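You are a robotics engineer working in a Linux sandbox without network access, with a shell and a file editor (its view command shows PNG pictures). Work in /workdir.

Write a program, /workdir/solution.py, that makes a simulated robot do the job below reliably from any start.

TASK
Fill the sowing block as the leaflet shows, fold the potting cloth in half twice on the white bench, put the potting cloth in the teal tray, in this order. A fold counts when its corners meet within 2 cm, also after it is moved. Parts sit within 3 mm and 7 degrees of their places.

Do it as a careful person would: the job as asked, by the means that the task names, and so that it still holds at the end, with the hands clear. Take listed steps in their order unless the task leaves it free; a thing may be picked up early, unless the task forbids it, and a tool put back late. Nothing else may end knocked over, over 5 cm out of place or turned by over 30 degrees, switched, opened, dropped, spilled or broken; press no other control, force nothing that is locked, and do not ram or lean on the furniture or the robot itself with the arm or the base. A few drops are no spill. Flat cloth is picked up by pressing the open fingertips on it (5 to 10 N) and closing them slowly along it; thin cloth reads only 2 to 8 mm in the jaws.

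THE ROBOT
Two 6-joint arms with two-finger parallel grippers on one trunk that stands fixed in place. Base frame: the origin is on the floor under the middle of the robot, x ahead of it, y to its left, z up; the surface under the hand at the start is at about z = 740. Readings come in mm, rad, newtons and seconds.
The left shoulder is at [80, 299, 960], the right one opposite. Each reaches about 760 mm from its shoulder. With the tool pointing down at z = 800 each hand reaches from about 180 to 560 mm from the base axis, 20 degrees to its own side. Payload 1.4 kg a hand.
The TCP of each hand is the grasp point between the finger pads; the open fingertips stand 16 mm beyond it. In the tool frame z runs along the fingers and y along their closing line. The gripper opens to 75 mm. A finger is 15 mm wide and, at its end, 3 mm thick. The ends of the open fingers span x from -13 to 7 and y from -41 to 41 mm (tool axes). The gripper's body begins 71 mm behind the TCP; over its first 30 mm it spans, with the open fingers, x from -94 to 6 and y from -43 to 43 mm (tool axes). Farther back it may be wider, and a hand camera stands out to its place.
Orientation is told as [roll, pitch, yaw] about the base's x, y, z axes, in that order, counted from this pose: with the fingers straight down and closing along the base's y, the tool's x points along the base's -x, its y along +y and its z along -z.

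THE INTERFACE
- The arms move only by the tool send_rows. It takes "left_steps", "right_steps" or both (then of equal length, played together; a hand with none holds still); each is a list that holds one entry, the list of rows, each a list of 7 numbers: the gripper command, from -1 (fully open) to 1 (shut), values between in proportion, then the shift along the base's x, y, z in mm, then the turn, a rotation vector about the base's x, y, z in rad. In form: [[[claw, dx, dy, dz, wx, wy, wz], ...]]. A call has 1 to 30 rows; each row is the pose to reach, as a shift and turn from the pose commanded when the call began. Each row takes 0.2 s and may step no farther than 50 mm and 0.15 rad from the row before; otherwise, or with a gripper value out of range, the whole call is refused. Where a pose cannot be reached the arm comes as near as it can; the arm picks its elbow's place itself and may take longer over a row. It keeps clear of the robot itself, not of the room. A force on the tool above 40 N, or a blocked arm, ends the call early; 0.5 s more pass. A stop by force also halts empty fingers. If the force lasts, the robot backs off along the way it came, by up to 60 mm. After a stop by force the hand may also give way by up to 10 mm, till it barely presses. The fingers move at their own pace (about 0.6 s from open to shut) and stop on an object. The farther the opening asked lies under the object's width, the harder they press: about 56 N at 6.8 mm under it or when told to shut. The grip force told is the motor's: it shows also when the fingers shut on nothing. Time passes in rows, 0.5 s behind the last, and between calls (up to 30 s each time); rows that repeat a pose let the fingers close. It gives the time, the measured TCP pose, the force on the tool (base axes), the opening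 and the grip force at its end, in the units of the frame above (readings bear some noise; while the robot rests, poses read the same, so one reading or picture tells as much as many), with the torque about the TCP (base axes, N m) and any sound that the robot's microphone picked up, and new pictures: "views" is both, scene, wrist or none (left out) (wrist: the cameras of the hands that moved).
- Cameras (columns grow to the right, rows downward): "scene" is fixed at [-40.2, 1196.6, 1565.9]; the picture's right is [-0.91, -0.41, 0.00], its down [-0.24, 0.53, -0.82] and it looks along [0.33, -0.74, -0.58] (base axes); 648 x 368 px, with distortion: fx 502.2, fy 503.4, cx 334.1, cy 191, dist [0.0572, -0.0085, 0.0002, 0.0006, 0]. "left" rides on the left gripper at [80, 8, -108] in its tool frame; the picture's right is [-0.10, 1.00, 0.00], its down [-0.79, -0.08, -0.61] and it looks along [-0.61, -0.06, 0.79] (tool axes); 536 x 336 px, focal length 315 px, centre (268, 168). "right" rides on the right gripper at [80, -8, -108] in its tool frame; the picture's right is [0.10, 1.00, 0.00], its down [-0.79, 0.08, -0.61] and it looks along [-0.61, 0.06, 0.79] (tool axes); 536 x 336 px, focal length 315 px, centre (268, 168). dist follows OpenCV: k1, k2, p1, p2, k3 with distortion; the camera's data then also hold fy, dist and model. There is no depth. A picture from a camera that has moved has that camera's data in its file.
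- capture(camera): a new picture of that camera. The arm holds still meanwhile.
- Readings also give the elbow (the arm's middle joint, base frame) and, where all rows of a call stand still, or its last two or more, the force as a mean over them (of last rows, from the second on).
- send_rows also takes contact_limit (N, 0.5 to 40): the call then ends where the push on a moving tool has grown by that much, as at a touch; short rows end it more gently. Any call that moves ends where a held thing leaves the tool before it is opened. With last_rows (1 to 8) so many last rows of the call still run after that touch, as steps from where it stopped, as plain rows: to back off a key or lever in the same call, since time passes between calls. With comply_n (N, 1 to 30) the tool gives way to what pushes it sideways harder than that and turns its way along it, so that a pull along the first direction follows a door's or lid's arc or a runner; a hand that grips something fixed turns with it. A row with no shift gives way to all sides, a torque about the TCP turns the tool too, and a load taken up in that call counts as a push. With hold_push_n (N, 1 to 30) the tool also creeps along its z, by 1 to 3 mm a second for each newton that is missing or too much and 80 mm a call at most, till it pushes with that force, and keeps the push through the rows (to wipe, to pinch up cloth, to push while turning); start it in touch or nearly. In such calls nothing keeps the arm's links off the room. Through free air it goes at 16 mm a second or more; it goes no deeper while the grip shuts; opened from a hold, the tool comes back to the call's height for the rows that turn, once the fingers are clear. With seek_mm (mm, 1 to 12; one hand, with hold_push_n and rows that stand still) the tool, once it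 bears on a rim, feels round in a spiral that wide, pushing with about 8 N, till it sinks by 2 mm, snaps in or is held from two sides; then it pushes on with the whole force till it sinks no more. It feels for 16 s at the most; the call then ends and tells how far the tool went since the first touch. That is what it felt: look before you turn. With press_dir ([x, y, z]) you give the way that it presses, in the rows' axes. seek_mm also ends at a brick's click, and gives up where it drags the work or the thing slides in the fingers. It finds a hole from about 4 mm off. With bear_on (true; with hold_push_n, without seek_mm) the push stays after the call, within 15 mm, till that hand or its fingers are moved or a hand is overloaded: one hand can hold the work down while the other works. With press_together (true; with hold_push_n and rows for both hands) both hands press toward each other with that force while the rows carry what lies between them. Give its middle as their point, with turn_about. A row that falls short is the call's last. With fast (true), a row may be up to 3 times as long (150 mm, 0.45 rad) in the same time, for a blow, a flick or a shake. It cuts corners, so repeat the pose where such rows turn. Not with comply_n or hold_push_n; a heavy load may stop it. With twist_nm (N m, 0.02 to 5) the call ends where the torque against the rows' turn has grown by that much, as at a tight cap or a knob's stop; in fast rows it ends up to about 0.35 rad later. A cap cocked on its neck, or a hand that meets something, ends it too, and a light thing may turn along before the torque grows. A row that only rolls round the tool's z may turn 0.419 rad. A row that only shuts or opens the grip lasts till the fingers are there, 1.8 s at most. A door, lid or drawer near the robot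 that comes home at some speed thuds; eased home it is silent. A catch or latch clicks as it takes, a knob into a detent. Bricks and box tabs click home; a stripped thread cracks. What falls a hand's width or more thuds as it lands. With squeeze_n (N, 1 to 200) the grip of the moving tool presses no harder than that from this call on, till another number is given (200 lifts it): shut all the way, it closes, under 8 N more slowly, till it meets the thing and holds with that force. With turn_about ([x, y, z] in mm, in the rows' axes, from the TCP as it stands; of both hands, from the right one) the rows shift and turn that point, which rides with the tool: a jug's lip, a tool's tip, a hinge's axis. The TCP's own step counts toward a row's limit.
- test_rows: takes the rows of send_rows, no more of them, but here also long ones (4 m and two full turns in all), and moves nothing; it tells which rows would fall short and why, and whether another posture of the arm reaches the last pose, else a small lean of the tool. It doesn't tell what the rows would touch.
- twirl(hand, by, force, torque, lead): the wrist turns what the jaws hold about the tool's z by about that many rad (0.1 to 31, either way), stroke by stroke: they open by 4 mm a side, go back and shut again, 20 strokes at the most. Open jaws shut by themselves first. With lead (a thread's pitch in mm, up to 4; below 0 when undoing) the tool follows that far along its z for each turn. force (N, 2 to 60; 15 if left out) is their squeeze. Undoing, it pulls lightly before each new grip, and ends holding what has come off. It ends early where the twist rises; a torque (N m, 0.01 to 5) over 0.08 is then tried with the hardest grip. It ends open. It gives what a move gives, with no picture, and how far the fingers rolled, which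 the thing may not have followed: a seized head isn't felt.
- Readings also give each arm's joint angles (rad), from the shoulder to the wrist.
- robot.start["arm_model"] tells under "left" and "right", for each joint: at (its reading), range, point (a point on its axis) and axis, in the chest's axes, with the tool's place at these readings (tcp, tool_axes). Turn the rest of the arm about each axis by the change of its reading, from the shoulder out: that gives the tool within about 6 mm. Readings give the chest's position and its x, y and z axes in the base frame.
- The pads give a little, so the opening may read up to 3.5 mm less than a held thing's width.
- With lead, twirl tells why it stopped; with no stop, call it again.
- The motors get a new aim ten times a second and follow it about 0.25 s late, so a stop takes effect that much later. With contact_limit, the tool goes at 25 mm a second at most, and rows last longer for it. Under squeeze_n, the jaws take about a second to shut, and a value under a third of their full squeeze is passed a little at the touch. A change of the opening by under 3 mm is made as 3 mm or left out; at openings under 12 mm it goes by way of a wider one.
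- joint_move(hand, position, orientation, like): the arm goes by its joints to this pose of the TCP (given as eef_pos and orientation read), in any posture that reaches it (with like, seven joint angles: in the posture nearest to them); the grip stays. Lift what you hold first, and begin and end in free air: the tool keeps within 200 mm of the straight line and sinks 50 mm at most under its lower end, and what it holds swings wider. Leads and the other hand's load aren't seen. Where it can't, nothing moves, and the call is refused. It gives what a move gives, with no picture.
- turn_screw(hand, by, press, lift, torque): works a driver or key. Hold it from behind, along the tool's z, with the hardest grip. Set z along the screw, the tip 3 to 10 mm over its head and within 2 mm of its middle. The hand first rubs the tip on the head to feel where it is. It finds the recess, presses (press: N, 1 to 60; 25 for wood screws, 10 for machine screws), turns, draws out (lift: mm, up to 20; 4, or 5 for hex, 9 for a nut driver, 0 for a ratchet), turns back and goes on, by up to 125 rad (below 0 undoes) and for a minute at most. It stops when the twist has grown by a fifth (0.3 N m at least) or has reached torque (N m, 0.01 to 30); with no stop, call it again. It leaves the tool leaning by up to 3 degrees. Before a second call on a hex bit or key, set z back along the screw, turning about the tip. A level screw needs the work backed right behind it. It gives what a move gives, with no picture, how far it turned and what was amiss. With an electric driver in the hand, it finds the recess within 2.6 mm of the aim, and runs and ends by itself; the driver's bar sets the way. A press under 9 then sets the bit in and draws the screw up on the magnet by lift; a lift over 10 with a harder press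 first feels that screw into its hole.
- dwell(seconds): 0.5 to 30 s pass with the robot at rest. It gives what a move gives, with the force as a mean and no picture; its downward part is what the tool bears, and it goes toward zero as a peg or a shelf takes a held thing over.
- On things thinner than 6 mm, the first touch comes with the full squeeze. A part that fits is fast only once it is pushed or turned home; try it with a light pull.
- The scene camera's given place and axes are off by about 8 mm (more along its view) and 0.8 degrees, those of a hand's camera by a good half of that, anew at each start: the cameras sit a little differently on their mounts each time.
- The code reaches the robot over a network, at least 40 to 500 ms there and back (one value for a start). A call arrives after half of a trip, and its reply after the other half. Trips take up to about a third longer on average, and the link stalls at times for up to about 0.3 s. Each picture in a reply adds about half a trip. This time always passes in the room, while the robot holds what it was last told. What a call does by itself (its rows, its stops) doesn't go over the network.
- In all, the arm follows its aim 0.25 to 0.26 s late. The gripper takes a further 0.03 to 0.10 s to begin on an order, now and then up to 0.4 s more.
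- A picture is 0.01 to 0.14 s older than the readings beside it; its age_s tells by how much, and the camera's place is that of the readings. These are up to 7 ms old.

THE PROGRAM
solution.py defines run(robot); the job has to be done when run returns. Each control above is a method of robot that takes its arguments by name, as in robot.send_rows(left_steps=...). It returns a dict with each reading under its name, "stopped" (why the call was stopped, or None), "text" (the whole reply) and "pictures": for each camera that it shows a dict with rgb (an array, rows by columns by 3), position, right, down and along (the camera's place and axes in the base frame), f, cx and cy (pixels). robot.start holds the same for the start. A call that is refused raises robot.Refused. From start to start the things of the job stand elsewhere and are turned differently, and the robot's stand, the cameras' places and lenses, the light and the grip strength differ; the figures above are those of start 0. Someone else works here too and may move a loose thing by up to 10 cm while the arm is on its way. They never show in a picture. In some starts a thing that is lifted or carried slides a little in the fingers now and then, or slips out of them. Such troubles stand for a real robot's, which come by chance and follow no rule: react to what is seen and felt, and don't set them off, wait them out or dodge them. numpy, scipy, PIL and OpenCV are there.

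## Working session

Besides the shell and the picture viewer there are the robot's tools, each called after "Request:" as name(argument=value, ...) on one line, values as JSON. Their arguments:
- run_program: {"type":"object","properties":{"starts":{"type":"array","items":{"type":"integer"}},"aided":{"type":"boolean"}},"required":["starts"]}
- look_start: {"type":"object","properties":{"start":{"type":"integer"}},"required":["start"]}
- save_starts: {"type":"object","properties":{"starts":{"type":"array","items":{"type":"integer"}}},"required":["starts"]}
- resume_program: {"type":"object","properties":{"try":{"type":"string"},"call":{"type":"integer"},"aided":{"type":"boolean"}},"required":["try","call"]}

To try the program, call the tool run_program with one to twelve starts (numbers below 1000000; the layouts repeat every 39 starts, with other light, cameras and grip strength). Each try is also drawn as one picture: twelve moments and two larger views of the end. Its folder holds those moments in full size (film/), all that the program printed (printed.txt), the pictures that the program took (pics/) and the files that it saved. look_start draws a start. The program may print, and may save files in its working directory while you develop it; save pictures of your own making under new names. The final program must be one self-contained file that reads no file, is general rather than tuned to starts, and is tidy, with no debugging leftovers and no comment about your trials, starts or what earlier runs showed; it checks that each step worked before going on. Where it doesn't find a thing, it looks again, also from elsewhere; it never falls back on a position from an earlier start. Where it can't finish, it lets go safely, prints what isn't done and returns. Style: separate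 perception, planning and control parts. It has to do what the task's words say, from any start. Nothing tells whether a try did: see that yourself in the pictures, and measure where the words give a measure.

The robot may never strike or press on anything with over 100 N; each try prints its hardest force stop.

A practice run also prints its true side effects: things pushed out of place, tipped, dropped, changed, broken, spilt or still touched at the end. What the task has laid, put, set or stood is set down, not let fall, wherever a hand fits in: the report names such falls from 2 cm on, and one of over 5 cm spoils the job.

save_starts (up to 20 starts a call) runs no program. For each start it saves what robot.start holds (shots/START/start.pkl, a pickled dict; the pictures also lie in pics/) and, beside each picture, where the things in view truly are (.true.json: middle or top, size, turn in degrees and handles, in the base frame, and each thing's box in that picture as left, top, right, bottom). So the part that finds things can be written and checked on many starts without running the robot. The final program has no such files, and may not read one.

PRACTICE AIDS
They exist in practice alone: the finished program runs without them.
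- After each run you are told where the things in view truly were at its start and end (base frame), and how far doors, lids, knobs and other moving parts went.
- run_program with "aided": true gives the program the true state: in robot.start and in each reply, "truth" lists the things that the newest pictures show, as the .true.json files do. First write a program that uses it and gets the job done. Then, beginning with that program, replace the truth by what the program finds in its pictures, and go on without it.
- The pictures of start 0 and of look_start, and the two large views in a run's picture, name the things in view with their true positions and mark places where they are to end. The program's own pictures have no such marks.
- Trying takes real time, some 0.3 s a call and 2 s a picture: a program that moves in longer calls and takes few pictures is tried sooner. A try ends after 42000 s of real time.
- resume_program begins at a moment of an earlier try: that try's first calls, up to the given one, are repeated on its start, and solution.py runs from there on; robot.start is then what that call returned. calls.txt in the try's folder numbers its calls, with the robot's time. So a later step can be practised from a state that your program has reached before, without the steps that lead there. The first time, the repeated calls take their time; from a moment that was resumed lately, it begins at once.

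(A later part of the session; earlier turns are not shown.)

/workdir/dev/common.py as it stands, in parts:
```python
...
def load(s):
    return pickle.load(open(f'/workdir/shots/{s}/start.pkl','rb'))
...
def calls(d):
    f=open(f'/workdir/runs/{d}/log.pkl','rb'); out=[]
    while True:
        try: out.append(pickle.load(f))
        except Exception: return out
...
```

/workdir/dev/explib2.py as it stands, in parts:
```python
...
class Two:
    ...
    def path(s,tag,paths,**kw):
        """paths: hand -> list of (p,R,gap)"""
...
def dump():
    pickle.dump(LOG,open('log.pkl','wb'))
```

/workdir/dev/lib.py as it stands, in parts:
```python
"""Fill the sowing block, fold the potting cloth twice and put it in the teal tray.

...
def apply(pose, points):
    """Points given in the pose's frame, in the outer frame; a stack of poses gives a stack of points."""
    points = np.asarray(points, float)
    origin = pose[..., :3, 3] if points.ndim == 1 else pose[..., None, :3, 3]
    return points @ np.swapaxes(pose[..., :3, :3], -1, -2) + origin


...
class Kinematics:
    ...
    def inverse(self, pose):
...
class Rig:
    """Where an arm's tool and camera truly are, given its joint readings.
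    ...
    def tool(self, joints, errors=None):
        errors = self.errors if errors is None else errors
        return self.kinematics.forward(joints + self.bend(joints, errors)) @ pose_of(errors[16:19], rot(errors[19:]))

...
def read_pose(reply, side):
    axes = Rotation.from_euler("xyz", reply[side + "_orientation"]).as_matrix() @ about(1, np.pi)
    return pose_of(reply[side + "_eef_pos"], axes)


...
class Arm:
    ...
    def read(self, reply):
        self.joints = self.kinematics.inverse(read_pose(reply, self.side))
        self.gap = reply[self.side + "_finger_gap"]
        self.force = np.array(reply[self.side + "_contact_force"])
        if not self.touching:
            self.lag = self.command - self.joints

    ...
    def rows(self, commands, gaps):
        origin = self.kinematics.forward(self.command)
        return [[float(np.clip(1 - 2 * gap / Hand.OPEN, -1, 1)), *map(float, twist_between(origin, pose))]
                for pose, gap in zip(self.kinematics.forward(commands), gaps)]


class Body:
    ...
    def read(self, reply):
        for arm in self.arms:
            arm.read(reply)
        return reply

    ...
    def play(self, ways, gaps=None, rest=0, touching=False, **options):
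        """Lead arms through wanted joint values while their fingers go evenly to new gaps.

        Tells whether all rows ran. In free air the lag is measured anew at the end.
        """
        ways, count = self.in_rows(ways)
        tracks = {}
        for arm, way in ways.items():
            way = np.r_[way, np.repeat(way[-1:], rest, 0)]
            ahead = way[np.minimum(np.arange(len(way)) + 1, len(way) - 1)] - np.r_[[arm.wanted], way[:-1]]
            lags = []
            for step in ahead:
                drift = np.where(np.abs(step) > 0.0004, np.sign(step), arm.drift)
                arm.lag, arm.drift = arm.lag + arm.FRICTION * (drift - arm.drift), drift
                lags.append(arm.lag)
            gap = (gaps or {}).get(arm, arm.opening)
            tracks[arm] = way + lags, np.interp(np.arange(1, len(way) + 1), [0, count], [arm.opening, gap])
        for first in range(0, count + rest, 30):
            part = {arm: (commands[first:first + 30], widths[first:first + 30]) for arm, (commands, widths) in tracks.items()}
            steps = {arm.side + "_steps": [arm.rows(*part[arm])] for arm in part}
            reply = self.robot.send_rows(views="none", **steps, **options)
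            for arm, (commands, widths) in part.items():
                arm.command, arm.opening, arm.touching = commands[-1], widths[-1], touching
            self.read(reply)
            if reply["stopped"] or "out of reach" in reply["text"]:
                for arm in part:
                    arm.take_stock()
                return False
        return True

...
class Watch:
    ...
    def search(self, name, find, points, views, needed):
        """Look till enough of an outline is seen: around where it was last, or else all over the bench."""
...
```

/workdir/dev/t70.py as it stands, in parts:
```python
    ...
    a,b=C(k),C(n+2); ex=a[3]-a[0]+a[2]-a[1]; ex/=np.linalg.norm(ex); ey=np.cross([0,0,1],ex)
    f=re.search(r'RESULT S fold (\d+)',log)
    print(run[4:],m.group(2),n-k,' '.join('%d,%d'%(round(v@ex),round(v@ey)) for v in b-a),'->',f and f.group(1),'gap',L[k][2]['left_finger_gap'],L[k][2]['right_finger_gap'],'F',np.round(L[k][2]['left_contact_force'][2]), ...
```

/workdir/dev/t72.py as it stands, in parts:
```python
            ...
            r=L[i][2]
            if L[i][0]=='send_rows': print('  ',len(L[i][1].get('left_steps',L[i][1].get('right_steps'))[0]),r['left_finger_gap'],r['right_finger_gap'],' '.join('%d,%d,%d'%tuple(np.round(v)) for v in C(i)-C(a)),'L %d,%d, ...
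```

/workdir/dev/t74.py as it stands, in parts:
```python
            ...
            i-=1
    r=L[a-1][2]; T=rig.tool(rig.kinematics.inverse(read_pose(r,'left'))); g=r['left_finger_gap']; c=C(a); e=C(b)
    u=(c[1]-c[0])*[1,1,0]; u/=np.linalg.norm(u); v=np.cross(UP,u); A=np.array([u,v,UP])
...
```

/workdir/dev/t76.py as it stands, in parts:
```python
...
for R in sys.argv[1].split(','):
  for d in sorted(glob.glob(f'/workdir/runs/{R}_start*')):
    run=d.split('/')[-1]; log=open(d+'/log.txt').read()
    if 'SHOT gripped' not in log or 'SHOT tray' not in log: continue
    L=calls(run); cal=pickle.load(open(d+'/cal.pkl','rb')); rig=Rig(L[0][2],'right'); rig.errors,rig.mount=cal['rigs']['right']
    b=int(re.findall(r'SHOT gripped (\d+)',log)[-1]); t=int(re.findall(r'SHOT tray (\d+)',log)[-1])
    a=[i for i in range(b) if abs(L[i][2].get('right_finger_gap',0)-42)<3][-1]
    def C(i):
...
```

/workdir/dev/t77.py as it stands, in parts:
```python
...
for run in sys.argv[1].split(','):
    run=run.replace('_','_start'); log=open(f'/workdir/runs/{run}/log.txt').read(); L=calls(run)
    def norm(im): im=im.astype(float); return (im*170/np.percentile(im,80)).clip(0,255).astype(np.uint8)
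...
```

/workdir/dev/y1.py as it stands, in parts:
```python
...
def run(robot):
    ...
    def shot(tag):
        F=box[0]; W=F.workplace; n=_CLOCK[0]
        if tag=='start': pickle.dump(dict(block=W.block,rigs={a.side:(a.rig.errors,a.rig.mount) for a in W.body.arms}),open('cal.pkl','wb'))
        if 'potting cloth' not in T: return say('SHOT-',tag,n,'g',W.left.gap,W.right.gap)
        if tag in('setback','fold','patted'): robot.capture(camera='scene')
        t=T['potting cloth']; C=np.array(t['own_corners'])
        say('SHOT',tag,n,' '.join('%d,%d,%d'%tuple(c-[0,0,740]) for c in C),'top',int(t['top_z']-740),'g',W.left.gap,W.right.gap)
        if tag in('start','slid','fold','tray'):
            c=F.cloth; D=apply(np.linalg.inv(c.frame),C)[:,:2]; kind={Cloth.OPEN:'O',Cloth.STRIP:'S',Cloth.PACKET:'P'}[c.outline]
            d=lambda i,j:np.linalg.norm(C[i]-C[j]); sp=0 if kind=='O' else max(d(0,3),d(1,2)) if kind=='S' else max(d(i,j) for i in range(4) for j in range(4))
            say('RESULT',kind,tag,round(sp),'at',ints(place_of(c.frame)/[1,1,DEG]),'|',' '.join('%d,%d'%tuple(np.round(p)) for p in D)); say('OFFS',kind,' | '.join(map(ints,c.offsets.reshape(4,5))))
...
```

```bash
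cd /workdir/dev; cat > t83.py <<'E'
"""t83.py RUN_start tagA tagB: corner track between two tags (c0,c3,c1 relative to c2)"""
from common import *; import re,sys
run=sys.argv[1].replace('_','_start'); L=calls(run); log=open(f'/workdir/runs/{run}/log.txt').read()
f=lambda t:int(re.findall(rf'SHOT {t.split(":")[0]} (\d+)',log)[int((t+':-1').split(':')[1])])
last=None
for i in range(f(sys.argv[2]),f(sys.argv[3])+1):
    nm,k,r=L[i]; t=[x for x in r.get('truth',[]) if x['name']=='potting cloth']
    if t and nm=='send_rows':
        C=np.array(t[0]['own_corners'])-[0,0,740]; g=(r['left_finger_gap'],r['right_finger_gap'])
        if last is None or np.abs(C-last).max()>1 or g!=lg: print(i,' '.join('%d,%d,%d'%tuple(c) for c in C),'top',t[0]['top_z']-740,g,np.round(r['left_eef_pos']).astype(int),np.round(r['right_eef_pos']).astype(int),np.round(r['left_contact_force']),np.round(r['right_contact_force']))
        last=C; lg=g
E
python3 t83.py 068_5 beak tray; echo; python3 t83.py 068_20 start fold:0 | head -20;  echo; python3 t83.py 068_18 press fold
```

```text
606 531,-53,13 534,-54,1 533,-51,3 539,-51,13 top 29.0 (30.4, 42.9) [271 522 982] [ 557 -232  769] [0. 1. 0.] [ 2. -1. -1.]
607 527,-59,14 534,-54,1 533,-51,3 539,-51,13 top 31.0 (30.4, 9.5) [271 522 982] [ 564 -223  761] [0. 0. 0.] [-0. -0.  1.]
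608 518,-66,14 534,-55,1 533,-51,3 539,-51,13 top 30.0 (30.4, 2.9) [271 522 982] [ 567 -221  764] [ 0. -0.  0.] [-0.  0.  3.]
609 501,-106,13 518,-94,1 517,-90,3 523,-90,13 top 76.0 (30.4, 2.6) [271 522 982] [ 553 -242  817] [0. 0. 1.] [-1.  1. -1.]
610 469,-341,17 491,-320,5 490,-316,7 495,-314,17 top 40.0 (30.4, 2.8) [271 522 982] [ 548 -478  777] [ 0.  1. -1.] [ 0. -0.  2.]
611 469,-340,16 491,-320,5 490,-316,7 495,-314,17 top 34.0 (30.4, 21.7) [271 522 982] [ 547 -478  775] [ 1. -0. -0.] [-2.  1.  0.]
613 469,-340,17 491,-320,5 490,-316,7 495,-314,17 top 34.0 (30.4, 0.0) [271 522 982] [ 539 -435  944] [-0.  1. -1.] [ 0.  0. -0.]

432 312,116,2 331,-207,1 673,-193,1 654,130,1 top 3.0 (0.0, 0.0) [268 519 980] [ 271 -519  980] [-0.  0.  0.] [-0.  0.  1.]
433 312,116,2 331,-207,1 673,-193,1 654,130,1 top 3.0 (47.9, 0.0) [479 132 864] [ 271 -519  980] [ 1. -1.  0.] [-1. -1. -0.]
434 312,116,2 331,-207,1 673,-193,1 654,130,1 top 3.0 (47.9, 48.4) [479 133 863] [ 499 -210  870] [ 0. -1.  1.] [-2. -1.  0.]
445 312,116,2 331,-207,1 673,-194,1 654,130,1 top 2.0 (47.9, 48.2) [481  97 756] [ 496 -169  759] [-0. -1. 14.] [ 1.  0. 11.]
446 343,125,2 343,-199,1 656,-194,1 637,129,1 top 18.0 (17.4, 17.1) [482  96 756] [ 494 -169  758] [-2.  1. 13.] [ 1. -0. 12.]
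447 343,125,2 343,-199,1 656,-194,1 636,129,1 top 18.0 (17.1, 16.8) [484  95 758] [ 496 -169  762] [ 2. -1.  1.] [ 2. -0. -0.]
448 360,136,2 343,-188,1 653,-190,1 620,131,1 top 19.0 (2.8, 2.5) [486  94 758] [ 497 -168  763] [ 0. -1.  2.] [ 0. -0. -0.]
449 359,135,2 344,-189,1 651,-190,1 621,131,1 top 30.0 (2.5, 2.5) [482  94 768] [ 496 -168  776] [-0.  0.  0.] [ 0.  1. -1.]
450 506,171,58 519,-152,37 530,-172,40 557,143,53 top 208.0 (2.8, 2.5) [512 127 944] [ 523 -134  956] [ 7. -3.  1.] [3. 1. 1.]
451 513,176,58 523,-147,38 538,-166,40 562,147,53 top 209.0 (2.8, 2.5) [516 133 943] [ 526 -128  955] [ 1. -1.  1.] [-7. -3. -3.]
452 437,174,1 467,-148,1 468,-167,1 440,153,2 top 29.0 (2.8, 2.5) [306 129 761] [ 305 -133  775] [1. 0. 0.] [2. 1. 0.]
453 438,174,1 467,-148,1 468,-167,1 441,153,2 top 31.0 (24.6, 24.4) [306 131 760] [ 305 -134  774] [-0.  0.  1.] [0. 0. 0.]
456 438,174,1 467,-148,1 468,-167,1 442,153,2 top 18.0 (24.6, 0.0) [269 521 980] [432 -96 940] [-0. -1. -0.] [-5. -5. -0.]

559 296,-29,1 600,-65,1 605,-64,3 304,-35,3 top 23.0 (48.2, 44.0) [310 -44 760] [ 297 -184  757] [ 0.  0. 16.] [-1. -1. 15.]
560 326,-38,1 600,-70,1 605,-69,3 323,-47,29 top 30.0 (8.5, 6.2) [325 -46 760] [ 315 -184  758] [-4.  1. 17.] [-2.  1. 14.]
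561 317,-37,1 600,-70,1 605,-69,3 314,-38,23 top 30.0 (24.0, 6.2) [321 -47 760] [ 315 -184  758] [-1.  1. 13.] [-2. -0. 16.]
562 331,-39,1 600,-70,1 605,-69,3 330,-39,31 top 31.0 (3.2, 6.2) [327 -47 760] [ 315 -184  758] [-2.  1. 16.] [-2.  1. 16.]
563 331,-42,4 600,-70,1 605,-69,3 330,-41,33 top 33.0 (3.0, 3.5) [327 -53 766] [ 315 -181  760] [ 1. -2.  0.] [ 1.  1. -0.]
564 333,-40,17 600,-70,1 605,-69,3 331,-40,47 top 49.0 (3.0, 3.5) [330 -50 780] [ 318 -178  776] [-1.  0. -1.] [-0.  0. -0.]
565 219,-26,129 435,-54,1 440,-52,3 219,-27,159 top 159.0 (3.0, 3.5) [216 -37 891] [ 205 -165  888] [-0. -2. -1.] [ 0. -0. -0.]
566 311,-34,105 435,-54,1 440,-52,3 316,-36,134 top 134.0 (3.0, 3.5) [312 -45 864] [ 305 -178  863] [-1.  1. -0.] [-2. -0. -1.]
571 373,-59,64 435,-54,1 440,-52,3 382,-60,93 top 93.0 (3.0, 3.5) [376 -69 824] [ 373 -199  819] [-2.  2.  0.] [-2.  1.  1.]
576 410,-61,18 435,-54,1 440,-52,3 421,-62,45 top 46.0 (2.8, 3.5) [414 -70 776] [ 406 -200  764] [-0. -0.  2.] [-1. -0.  0.]
577 401,-63,25 437,-53,1 442,-51,3 421,-69,48 top 48.0 (29.5, 30.0) [403 -66 766] [ 397 -197  770] [ 2. -1.  0.] [ 2.  0. -0.]
578 451,-67,19 439,-54,1 444,-52,2 461,-68,5 top 35.0 (29.5, 30.0) [453 -68 765] [ 444 -200  770] [-2.  0.  0.] [-1. -0.  0.]
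579 453,-66,15 438,-53,0 443,-52,1 460,-67,5 top 35.0 (29.5, 29.5) [450 -66 758] [ 438 -205  758] [ 1. -1. 16.] [-0.  1. 12.]
580 451,-64,17 436,-52,1 440,-50,1 458,-65,5 top 34.0 (29.5, 30.0) [449 -65 763] [ 434 -204  764] [-2.  2.  0.] [-0.  1. -1.]
581 447,-65,21 437,-52,1 441,-51,3 458,-66,7 top 34.0 (29.5, 30.0) [451 -71 840] [ 444 -203  848] [-4.  3. -2.] [-5. -0. -1.]
583 447,-65,21 437,-52,1 441,-51,3 458,-66,7 top 34.0 (29.5, 0.0) [266 520 984] [ 379 -164  939] [0. 0. 0.] [ 0.  0. -0.]
```

```bash
cd /workdir/dev; cat > t84.py <<'E'
"""fold-1 pinch: fingertips in the cloth's true frame, and the draw-in"""
from common import *; import re,sys,glob,os
os.chdir('/tmp'); sys.path.insert(0,'/workdir/dev'); from lib import *
import json
CACHE='/workdir/dev/t84.json'; rows=json.load(open(CACHE)) if os.path.exists(CACHE) else {}
OWN=np.array([[-171,165],[-171,-158],[171,-165],[172,158]])
for R in sys.argv[1].split(','):
  for d in sorted(glob.glob(f'/workdir/runs/{R}_start*')):
    run=d.split('/')[-1]
    if run in rows or not os.path.exists(d+'/log.txt') or not os.path.exists(d+'/cal.pkl'): continue
    log=open(d+'/log.txt').read(); m=re.search(r'RESULT S fold (\d+)',log)
    if not m: continue
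    L=calls(run); cal=pickle.load(open(d+'/cal.pkl','rb')); n=int(re.search(r'SHOT fold (\d+)',log)[1]); rigs={}
    for s in('left','right'): rigs[s]=Rig(L[0][2],s); rigs[s].errors,rigs[s].mount=cal['rigs'][s]
    G=lambda i:L[i][2].get('left_finger_gap',0)
    a=[i for i in range(n) if G(i)>47 and G(i)<50.5 and L[i][2]['left_eef_pos'][2]<764 and L[i][0]=='send_rows'][-1]
    b=next(i for i in range(a,n) if L[i][0]=='send_rows' and G(i)<3.5); mid=[i for i in range(a,b) if 12<G(i)<22]
    def C(i):
        while True:
            t=[x for x in L[i][2].get('truth',[]) if x['name']=='potting cloth']
            if t: return np.array(t[0]['own_corners'])[:,:2]
            i-=1
    c=C(a); z=(c-c.mean(0))@[1,1j]; o=(OWN-OWN.mean(0))@[1,1j]; rot_=np.sum(z*o.conj()); rot_/=abs(rot_)
    loc=lambda p:((np.array(p)[...,:2]-c.mean(0))@[1,1j])/rot_
    out=[]
    for s in rigs:
        r=L[a][2]; T=rigs[s].tool(rigs[s].kinematics.inverse(read_pose(r,s))); P=apply(T,np.array([[0,k*r[s+'_finger_gap']/2,16] for k in(1,-1)])); P=P[np.argsort(loc(P).real)]; q=loc(P)
        out+=[q.real.mean(),q.imag.mean(),q.imag[1]-q.imag[0],P[1,2]-P[0,2],np.degrees(np.arcsin(abs(T[2,0]))),r[s+'_contact_force'][2]]
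    mv=lambda i:[v for k in (loc(C(i))-loc(c)) for v in (k.real,k.imag)]
    rows[run]=[int(m[1]),out,mv(mid[0]) if mid else None,mv(b)]
json.dump(rows,open(CACHE,'w'))
f=lambda v:' '.join('%3.0f'%x for x in v) if v else '-'
for run,(sp,o,m,e) in sorted(rows.items(),key=lambda kv:kv[1][1][int(sys.argv[2])]):
    if run[:3] in sys.argv[1]: print(run.replace('_start','/').ljust(8),'%2d'%sp,'L %5.1f %5.1f %4.1f %4.1f %2.0f %2.0f R %5.1f %4.0f'%tuple(o[:8]),'|',f(m and [m[0],m[1],m[6],m[2],m[4]]),'|',f([e[0],e[1],e[6],e[2],e[4]]))
E
python3 t84.py 060,061,063,065,066,067,068 0
```

```text
Traceback (most recent call last):
  File "/workdir/dev/t84.py", line 16, in <module>
    a=[i for i in range(n) if G(i)>47 and G(i)<50.5 and L[i][2]['left_eef_pos'][2]<764 and L[i][0]=='send_rows'][-1]
      ~~~~~~~~~~~~~~~~~~~~~~~~~~~~~~~~~~~~~~~~~~~~~~~~~~~~~~~~~~~~~~~~~~~~~~~~~~~~~~~~~~~~~~~~~~~~~~~~~~~~~~~~~~^^^^
IndexError: list index out of range
```

```bash
cd /workdir/dev; python3 - <<'E'
s=open('t84.py').read()
s=s.replace("a=[i for i in range(n) if G(i)>47 and G(i)<50.5 and L[i][2]['left_eef_pos'][2]<764 and L[i][0]=='send_rows'][-1]","a=[i for i in range(n) if G(i)>44 and G(i)<52 and L[i][2]['left_eef_pos'][2]<770 and L[i][0]=='send_rows']\n    if not a: continue\n    a=a[-1]")
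open('t84.py','w').write(s)
E
python3 t84.py 060,061,063,065,066,067,068 0
```

```text
066/55   11 L  -9.2 122.6  1.2  0.4 13 13 R  -6.5 -138 |  15   2  -7  15 -16 |  15   1 -17  17 -19
063/172   8 L  -5.5 126.2  0.3 -0.1 13 13 R  -5.5 -134 |  13  -1 -17  15 -15 |  11  -3 -29  16 -19
065/172   7 L  -5.4 125.6  0.4  0.0 13 14 R  -4.7 -134 |  14  -1 -20  17 -14 |  13  -4 -27  20 -17
068/3     7 L  -5.1 124.6 -0.3 -0.4 18 12 R  -3.0 -135 |  12  -2 -20  16 -16 |  12  -3 -28  18 -16
061/133   7 L  -5.1 129.2  0.3  0.1 13 15 R  -3.4 -133 | - |  15  -1 -29  18 -23
065/250   8 L  -5.0 126.7  0.2  0.0 13 14 R  -5.2 -132 |  15   0 -16  14 -16 |  17   0 -28  16 -21
067/133   8 L  -5.0 127.5  0.5 -0.1 13 13 R  -2.6 -132 |  13  -1 -18  15 -14 |  15  -3 -31  18 -17
060/172   7 L  -4.9 125.8  0.5  0.1 13 13 R  -5.1 -134 | - |  15  -1 -26  16 -24
065/16    8 L  -4.9 128.3  0.1 -0.1 13 14 R  -3.2 -133 |  15   1 -18  11 -21 |  16   1 -27  10 -24
063/55    7 L  -4.9 126.0  0.3 -0.2 13 14 R  -5.5 -134 |  15  -1 -16  16 -14 |  16   0 -22  17 -20
060/211   8 L  -4.8 126.3  0.3  0.0 13 14 R  -6.2 -133 | - |  15  -2 -24  20 -22
067/211   7 L  -4.8 128.1  0.2 -0.1 13 14 R  -5.4 -132 |  14   0 -17  13 -17 |  16   1 -28  15 -22
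067/55    7 L  -4.8 127.8  0.3 -0.2 13 13 R  -2.4 -133 |  15   0 -15  13 -17 |  15   0 -26  15 -20
067/16    8 L  -4.7 127.4 -0.0  0.1 13 13 R  -4.0 -133 |  13  -0 -19  13 -18 |  16   0 -29  15 -19
063/133   8 L  -4.7 129.0  0.2  0.2 13 13 R  -3.7 -132 |  12  -0 -18  14 -17 |  14  -1 -30  16 -21
063/211   9 L  -4.7 127.1  0.1 -0.2 14 14 R  -5.5 -133 |  14  -1 -16  15 -15 |  13  -2 -30  17 -20
061/211   7 L  -4.6 128.5  0.2  0.2 13 13 R  -6.6 -132 | - |  16  -1 -30  18 -22
063/250   7 L  -4.6 129.1  0.2 -0.3 13 16 R  -4.8 -132 |  14   0 -16  13 -17 |  17   1 -27  15 -22
066/133   7 L  -4.4 127.2  0.3  0.1 13 14 R  -2.9 -132 |  10  -2 -20  17 -14 |  13  -1 -32  18 -18
066/172   7 L  -4.4 126.1  0.1 -0.0 13 14 R  -5.4 -134 |  13  -0 -16  14 -16 |  15  -1 -27  16 -19
067/250   9 L  -4.4 127.3  0.1  0.0 13 15 R  -6.9 -133 |  13  -2 -18  18 -13 |  16   0 -29  16 -20
061/172   7 L  -4.4 126.5  0.2  0.1 13 15 R  -4.6 -135 | - |  17   0 -25  15 -25
068/20   21 L  -4.4 128.0  0.1 -0.2 13 14 R  -4.5 -134 |  31   7 -17  12 -17 |  49  17 -34  13 -20
065/211   7 L  -4.3 128.0  0.2 -0.2 13 14 R  -5.2 -133 |  14  -1 -17  15 -16 |  15  -1 -28  15 -21
060/250   8 L  -4.2 127.3  0.1  0.2 13 15 R  -4.6 -132 | - |  18   1 -28  17 -23
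060/2     8 L  -4.1 126.8  0.1 -0.2 13 12 R  -2.2 -133 | - |  19   1 -29  17 -25
068/9     7 L  -4.1 126.9  0.2 -0.0 13 13 R  -2.6 -134 |  15   1 -15  14 -17 |  16  -1 -27  17 -21
063/16    8 L  -4.1 128.1  0.1 -0.0 13 13 R  -4.3 -132 |  15   0 -19  14 -17 |  17   1 -27  15 -21
066/250   7 L  -4.0 128.0  0.2 -0.1 14 14 R  -5.0 -133 |  14   0 -16  14 -16 |  16   1 -28  13 -21
060/16    7 L  -4.0 127.7  0.2 -0.1 13 14 R  -3.3 -133 | - |  20   3 -22  12 -24
061/2     7 L  -3.9 126.6  0.2  0.1 13 12 R  -5.0 -134 | - |  17  -1 -30  17 -24
065/55   11 L  -3.9 126.6 -0.2  0.0 13 13 R  -5.3 -133 |  15   0 -16  16 -15 |  17   2 -23  15 -21
061/13    7 L  -3.9 127.5  0.0 -0.5 13 12 R  -5.1 -134 | - |  19   2 -27  18 -26
061/55    8 L  -3.8 126.2  0.5  0.2 13 13 R  -2.8 -134 | - |  47   9 -18  14 -27
065/133   7 L  -3.8 127.5  0.2  0.0 13 15 R  -3.0 -132 |  11  -1 -20  14 -16 |  11  -3 -29  19 -19
066/16    7 L  -3.8 127.8  0.0  0.0 13 13 R  -6.7 -133 |  13  -1 -19  16 -16 |  17   1 -26  13 -23
065/2    23 L  -3.8 127.3 -0.1  0.1 13 12 R  -3.6 -134 |  34   8 -17  14 -16 |  48  20 -39  14 -20
061/12    7 L  -3.8 129.1 -0.3 -0.3 15 13 R  -1.8 -131 | - |  19   1 -26  18 -23
067/172   8 L  -3.8 125.7  0.3  0.0 14 13 R  -3.5 -134 |  13  -0 -16  13 -17 |  15  -2 -25  16 -19
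063/2     7 L  -3.8 126.9  0.2 -0.0 14 12 R  -3.1 -134 |  11  -1 -19  14 -17 |  16   1 -28  14 -20
066/23    9 L  -3.7 126.4 -0.1 -0.0 14 12 R  -3.5 -133 |  13   0 -19  14 -17 |  13  -1 -32  15 -19
066/13    8 L  -3.7 127.1 -0.1 -0.3 12 12 R  -3.8 -133 |  13   1 -17  14 -18 |  16   2 -25  15 -22
068/8     7 L  -3.7 125.6 -0.2 -0.2 13 14 R  -2.3 -134 |  14   1 -18  15 -13 |  15  -1 -28  19 -16
065/23    7 L  -3.7 129.3 -0.2 -0.0 12 13 R  -3.2 -133 |  15   1 -16  12 -20 |  14   1 -31  14 -23
067/2     9 L  -3.7 127.8  0.4  0.2 13 12 R  -3.0 -132 |  11  -1 -19  14 -19 |  14   0 -31  14 -22
066/211   8 L  -3.7 128.2  0.0  0.2 14 12 R  -4.6 -132 |  12  -1 -18  16 -15 |  15  -1 -29  17 -19
068/21    7 L  -3.6 126.8 -0.3 -0.1 12 12 R  -5.1 -133 |  15  -0 -18  17 -15 |  13  -1 -30  16 -21
061/23   24 L  -3.6 125.9 -0.3 -0.0 13 14 R  -4.6 -134 | - |  48  15 -31  18 -20
060/13    8 L  -3.6 127.0 -0.0 -0.2 13 12 R  -5.4 -134 | - |  18   2 -29  18 -27
061/16   11 L  -3.6 126.9  0.2  0.1 13 14 R  -4.2 -133 | - |  16   2 -28  12 -29
066/2     7 L  -3.5 128.1  0.5 -0.0 13 14 R  -3.4 -132 |  15   0 -25  14 -18 |  16   1 -26  14 -23
065/13    7 L  -3.5 127.1 -0.2 -0.2 12 11 R  -3.7 -135 |  14  -1 -17  15 -16 |  15  -1 -28  17 -19
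063/13    8 L  -3.5 126.5 -0.4 -0.3 12 11 R  -5.4 -135 |  12  -0 -19  15 -17 |  15   1 -27  14 -21
067/13    6 L  -3.5 126.6  0.1 -0.3 13 13 R  -4.2 -135 |  14  -2 -15  19 -13 |  14  -3 -25  21 -20
060/133   7 L  -3.4 126.9  0.1  0.4 14 13 R  -4.7 -133 | - |  17  -1 -27  19 -22
065/94    7 L  -3.3 128.3  0.4 -0.1 13 15 R  -2.9 -133 |  14  -1 -16  16 -15 |  15  -3 -26  20 -19
066/94    9 L  -3.3 127.8  0.5  0.1 13 14 R  -3.4 -132 |  13  -1 -18  14 -16 |  15  -1 -26  16 -18
061/250   7 L  -3.3 127.0  0.2  0.3 13 14 R  -5.1 -133 | - |  17   1 -29  16 -25
068/5     8 L  -3.3 126.6 -0.0 -0.0  7 12 R  -4.3 -132 |  12  -1 -19  16 -16 |  15   0 -30  16 -18
068/15    9 L  -3.2 126.8 -0.0  0.0  4 12 R  -1.8 -134 |  15   2 -16  15 -17 |  17   0 -28  19 -17
065/11    9 L  -3.2 127.0 -0.2 -0.2 13 12 R  -3.3 -133 |  13   0 -18  13 -19 |  17   2 -26  12 -24
068/19    6 L  -3.2 125.8 -0.3 -0.2 11 14 R  -2.3 -135 |  14  -1 -18  15 -17 |  15  -1 -26  19 -18
063/11    6 L  -3.2 128.0 -0.1 -0.2 13 13 R  -5.0 -134 |  16   1 -24  14 -16 |  16  -1 -24  15 -23
066/11    7 L  -3.1 128.4 -0.1 -0.3 13 12 R  -3.6 -132 |  14   0 -16  14 -18 |  16   0 -27  16 -21
061/11    7 L  -3.1 126.2 -0.2 -0.2 13 12 R  -4.5 -133 | - |  18   1 -29  15 -27
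068/18    7 L  -3.1 126.9  0.1  0.0 13 12 R  -4.1 -134 |  14  -0 -19  14 -16 |  16  -1 -25  16 -19
067/12    7 L  -3.0 128.4  0.0 -0.2 14 12 R  -3.1 -132 |  14   1 -17  14 -16 |  14  -0 -27  15 -21
061/94    7 L  -3.0 127.3  0.1  0.1 13 13 R  -4.3 -133 | - |  16  -1 -29  18 -26
060/11    7 L  -3.0 126.4 -0.1 -0.1 13 13 R  -4.2 -133 | - |  17   3 -29  13 -29
067/11    8 L  -2.9 127.2 -0.0 -0.0 13 12 R  -3.4 -133 |  13  -1 -19  13 -18 |  12  -2 -28  16 -22
060/55    8 L  -2.9 127.6  0.1  0.7 13 13 R  -3.4 -133 | - |  30   6 -13  15 -26
060/94   27 L  -2.9 128.0  0.1 -0.1 13 14 R  -3.7 -134 | - |  48  14 -28  17 -23
067/94    7 L  -2.7 127.6  0.0 -0.2 13 14 R  -2.6 -133 |  14  -1 -16  17 -15 |  14  -2 -26  20 -17
066/12    7 L  -2.7 128.1 -0.1 -0.0 16 12 R  -2.4 -132 |  12  -2 -19  19 -13 |  12  -3 -30  22 -13
068/0     7 L  -2.6 130.7 -0.1 -0.2 13 12 R  -2.4 -130 |  16   1 -13  13 -17 |  18  -0 -23  18 -19
063/23    8 L  -2.5 127.5 -0.2 -0.0 13 13 R  -3.8 -134 |  13  -0 -19  15 -16 |  16  -0 -28  16 -21
063/94    7 L  -2.2 126.7 -0.0  0.1 13 14 R  -4.3 -134 |  12  -2 -18  16 -15 |  15  -3 -27  19 -19
065/12    7 L  -2.1 129.0 -0.3 -0.3 15 12 R  -3.6 -131 |  13  -1 -16  19 -18 |  15  -1 -28  18 -17
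060/23    8 L  -2.0 127.0 -0.2  0.8 13 14 R  -3.5 -134 | - |  18   1 -26  15 -25
067/23    6 L  -2.0 126.9 -0.3 -0.0 13 12 R  -3.3 -135 |  13  -1 -18  15 -17 |  13  -1 -29  15 -20
063/12    6 L  -1.6 128.8  0.1 -0.1 15 13 R  -1.1 -131 |  14  -0 -16  15 -16 |  17  -1 -23  19 -15
060/12    8 L  -1.0 128.4 -0.1 -0.1 15 12 R  -3.5 -132 | - |  18   0 -28  17 -23
068/17    7 L  -0.8 126.2 -0.2  0.2 12 12 R  -1.8 -135 |  12   1 -18  11 -20 |  17   1 -28  14 -22
068/1     6 L   0.4 125.5 -0.6 -0.0 14 12 R  -1.5 -137 |  14   0 -15  16 -15 |  18  -1 -22  20 -18
```

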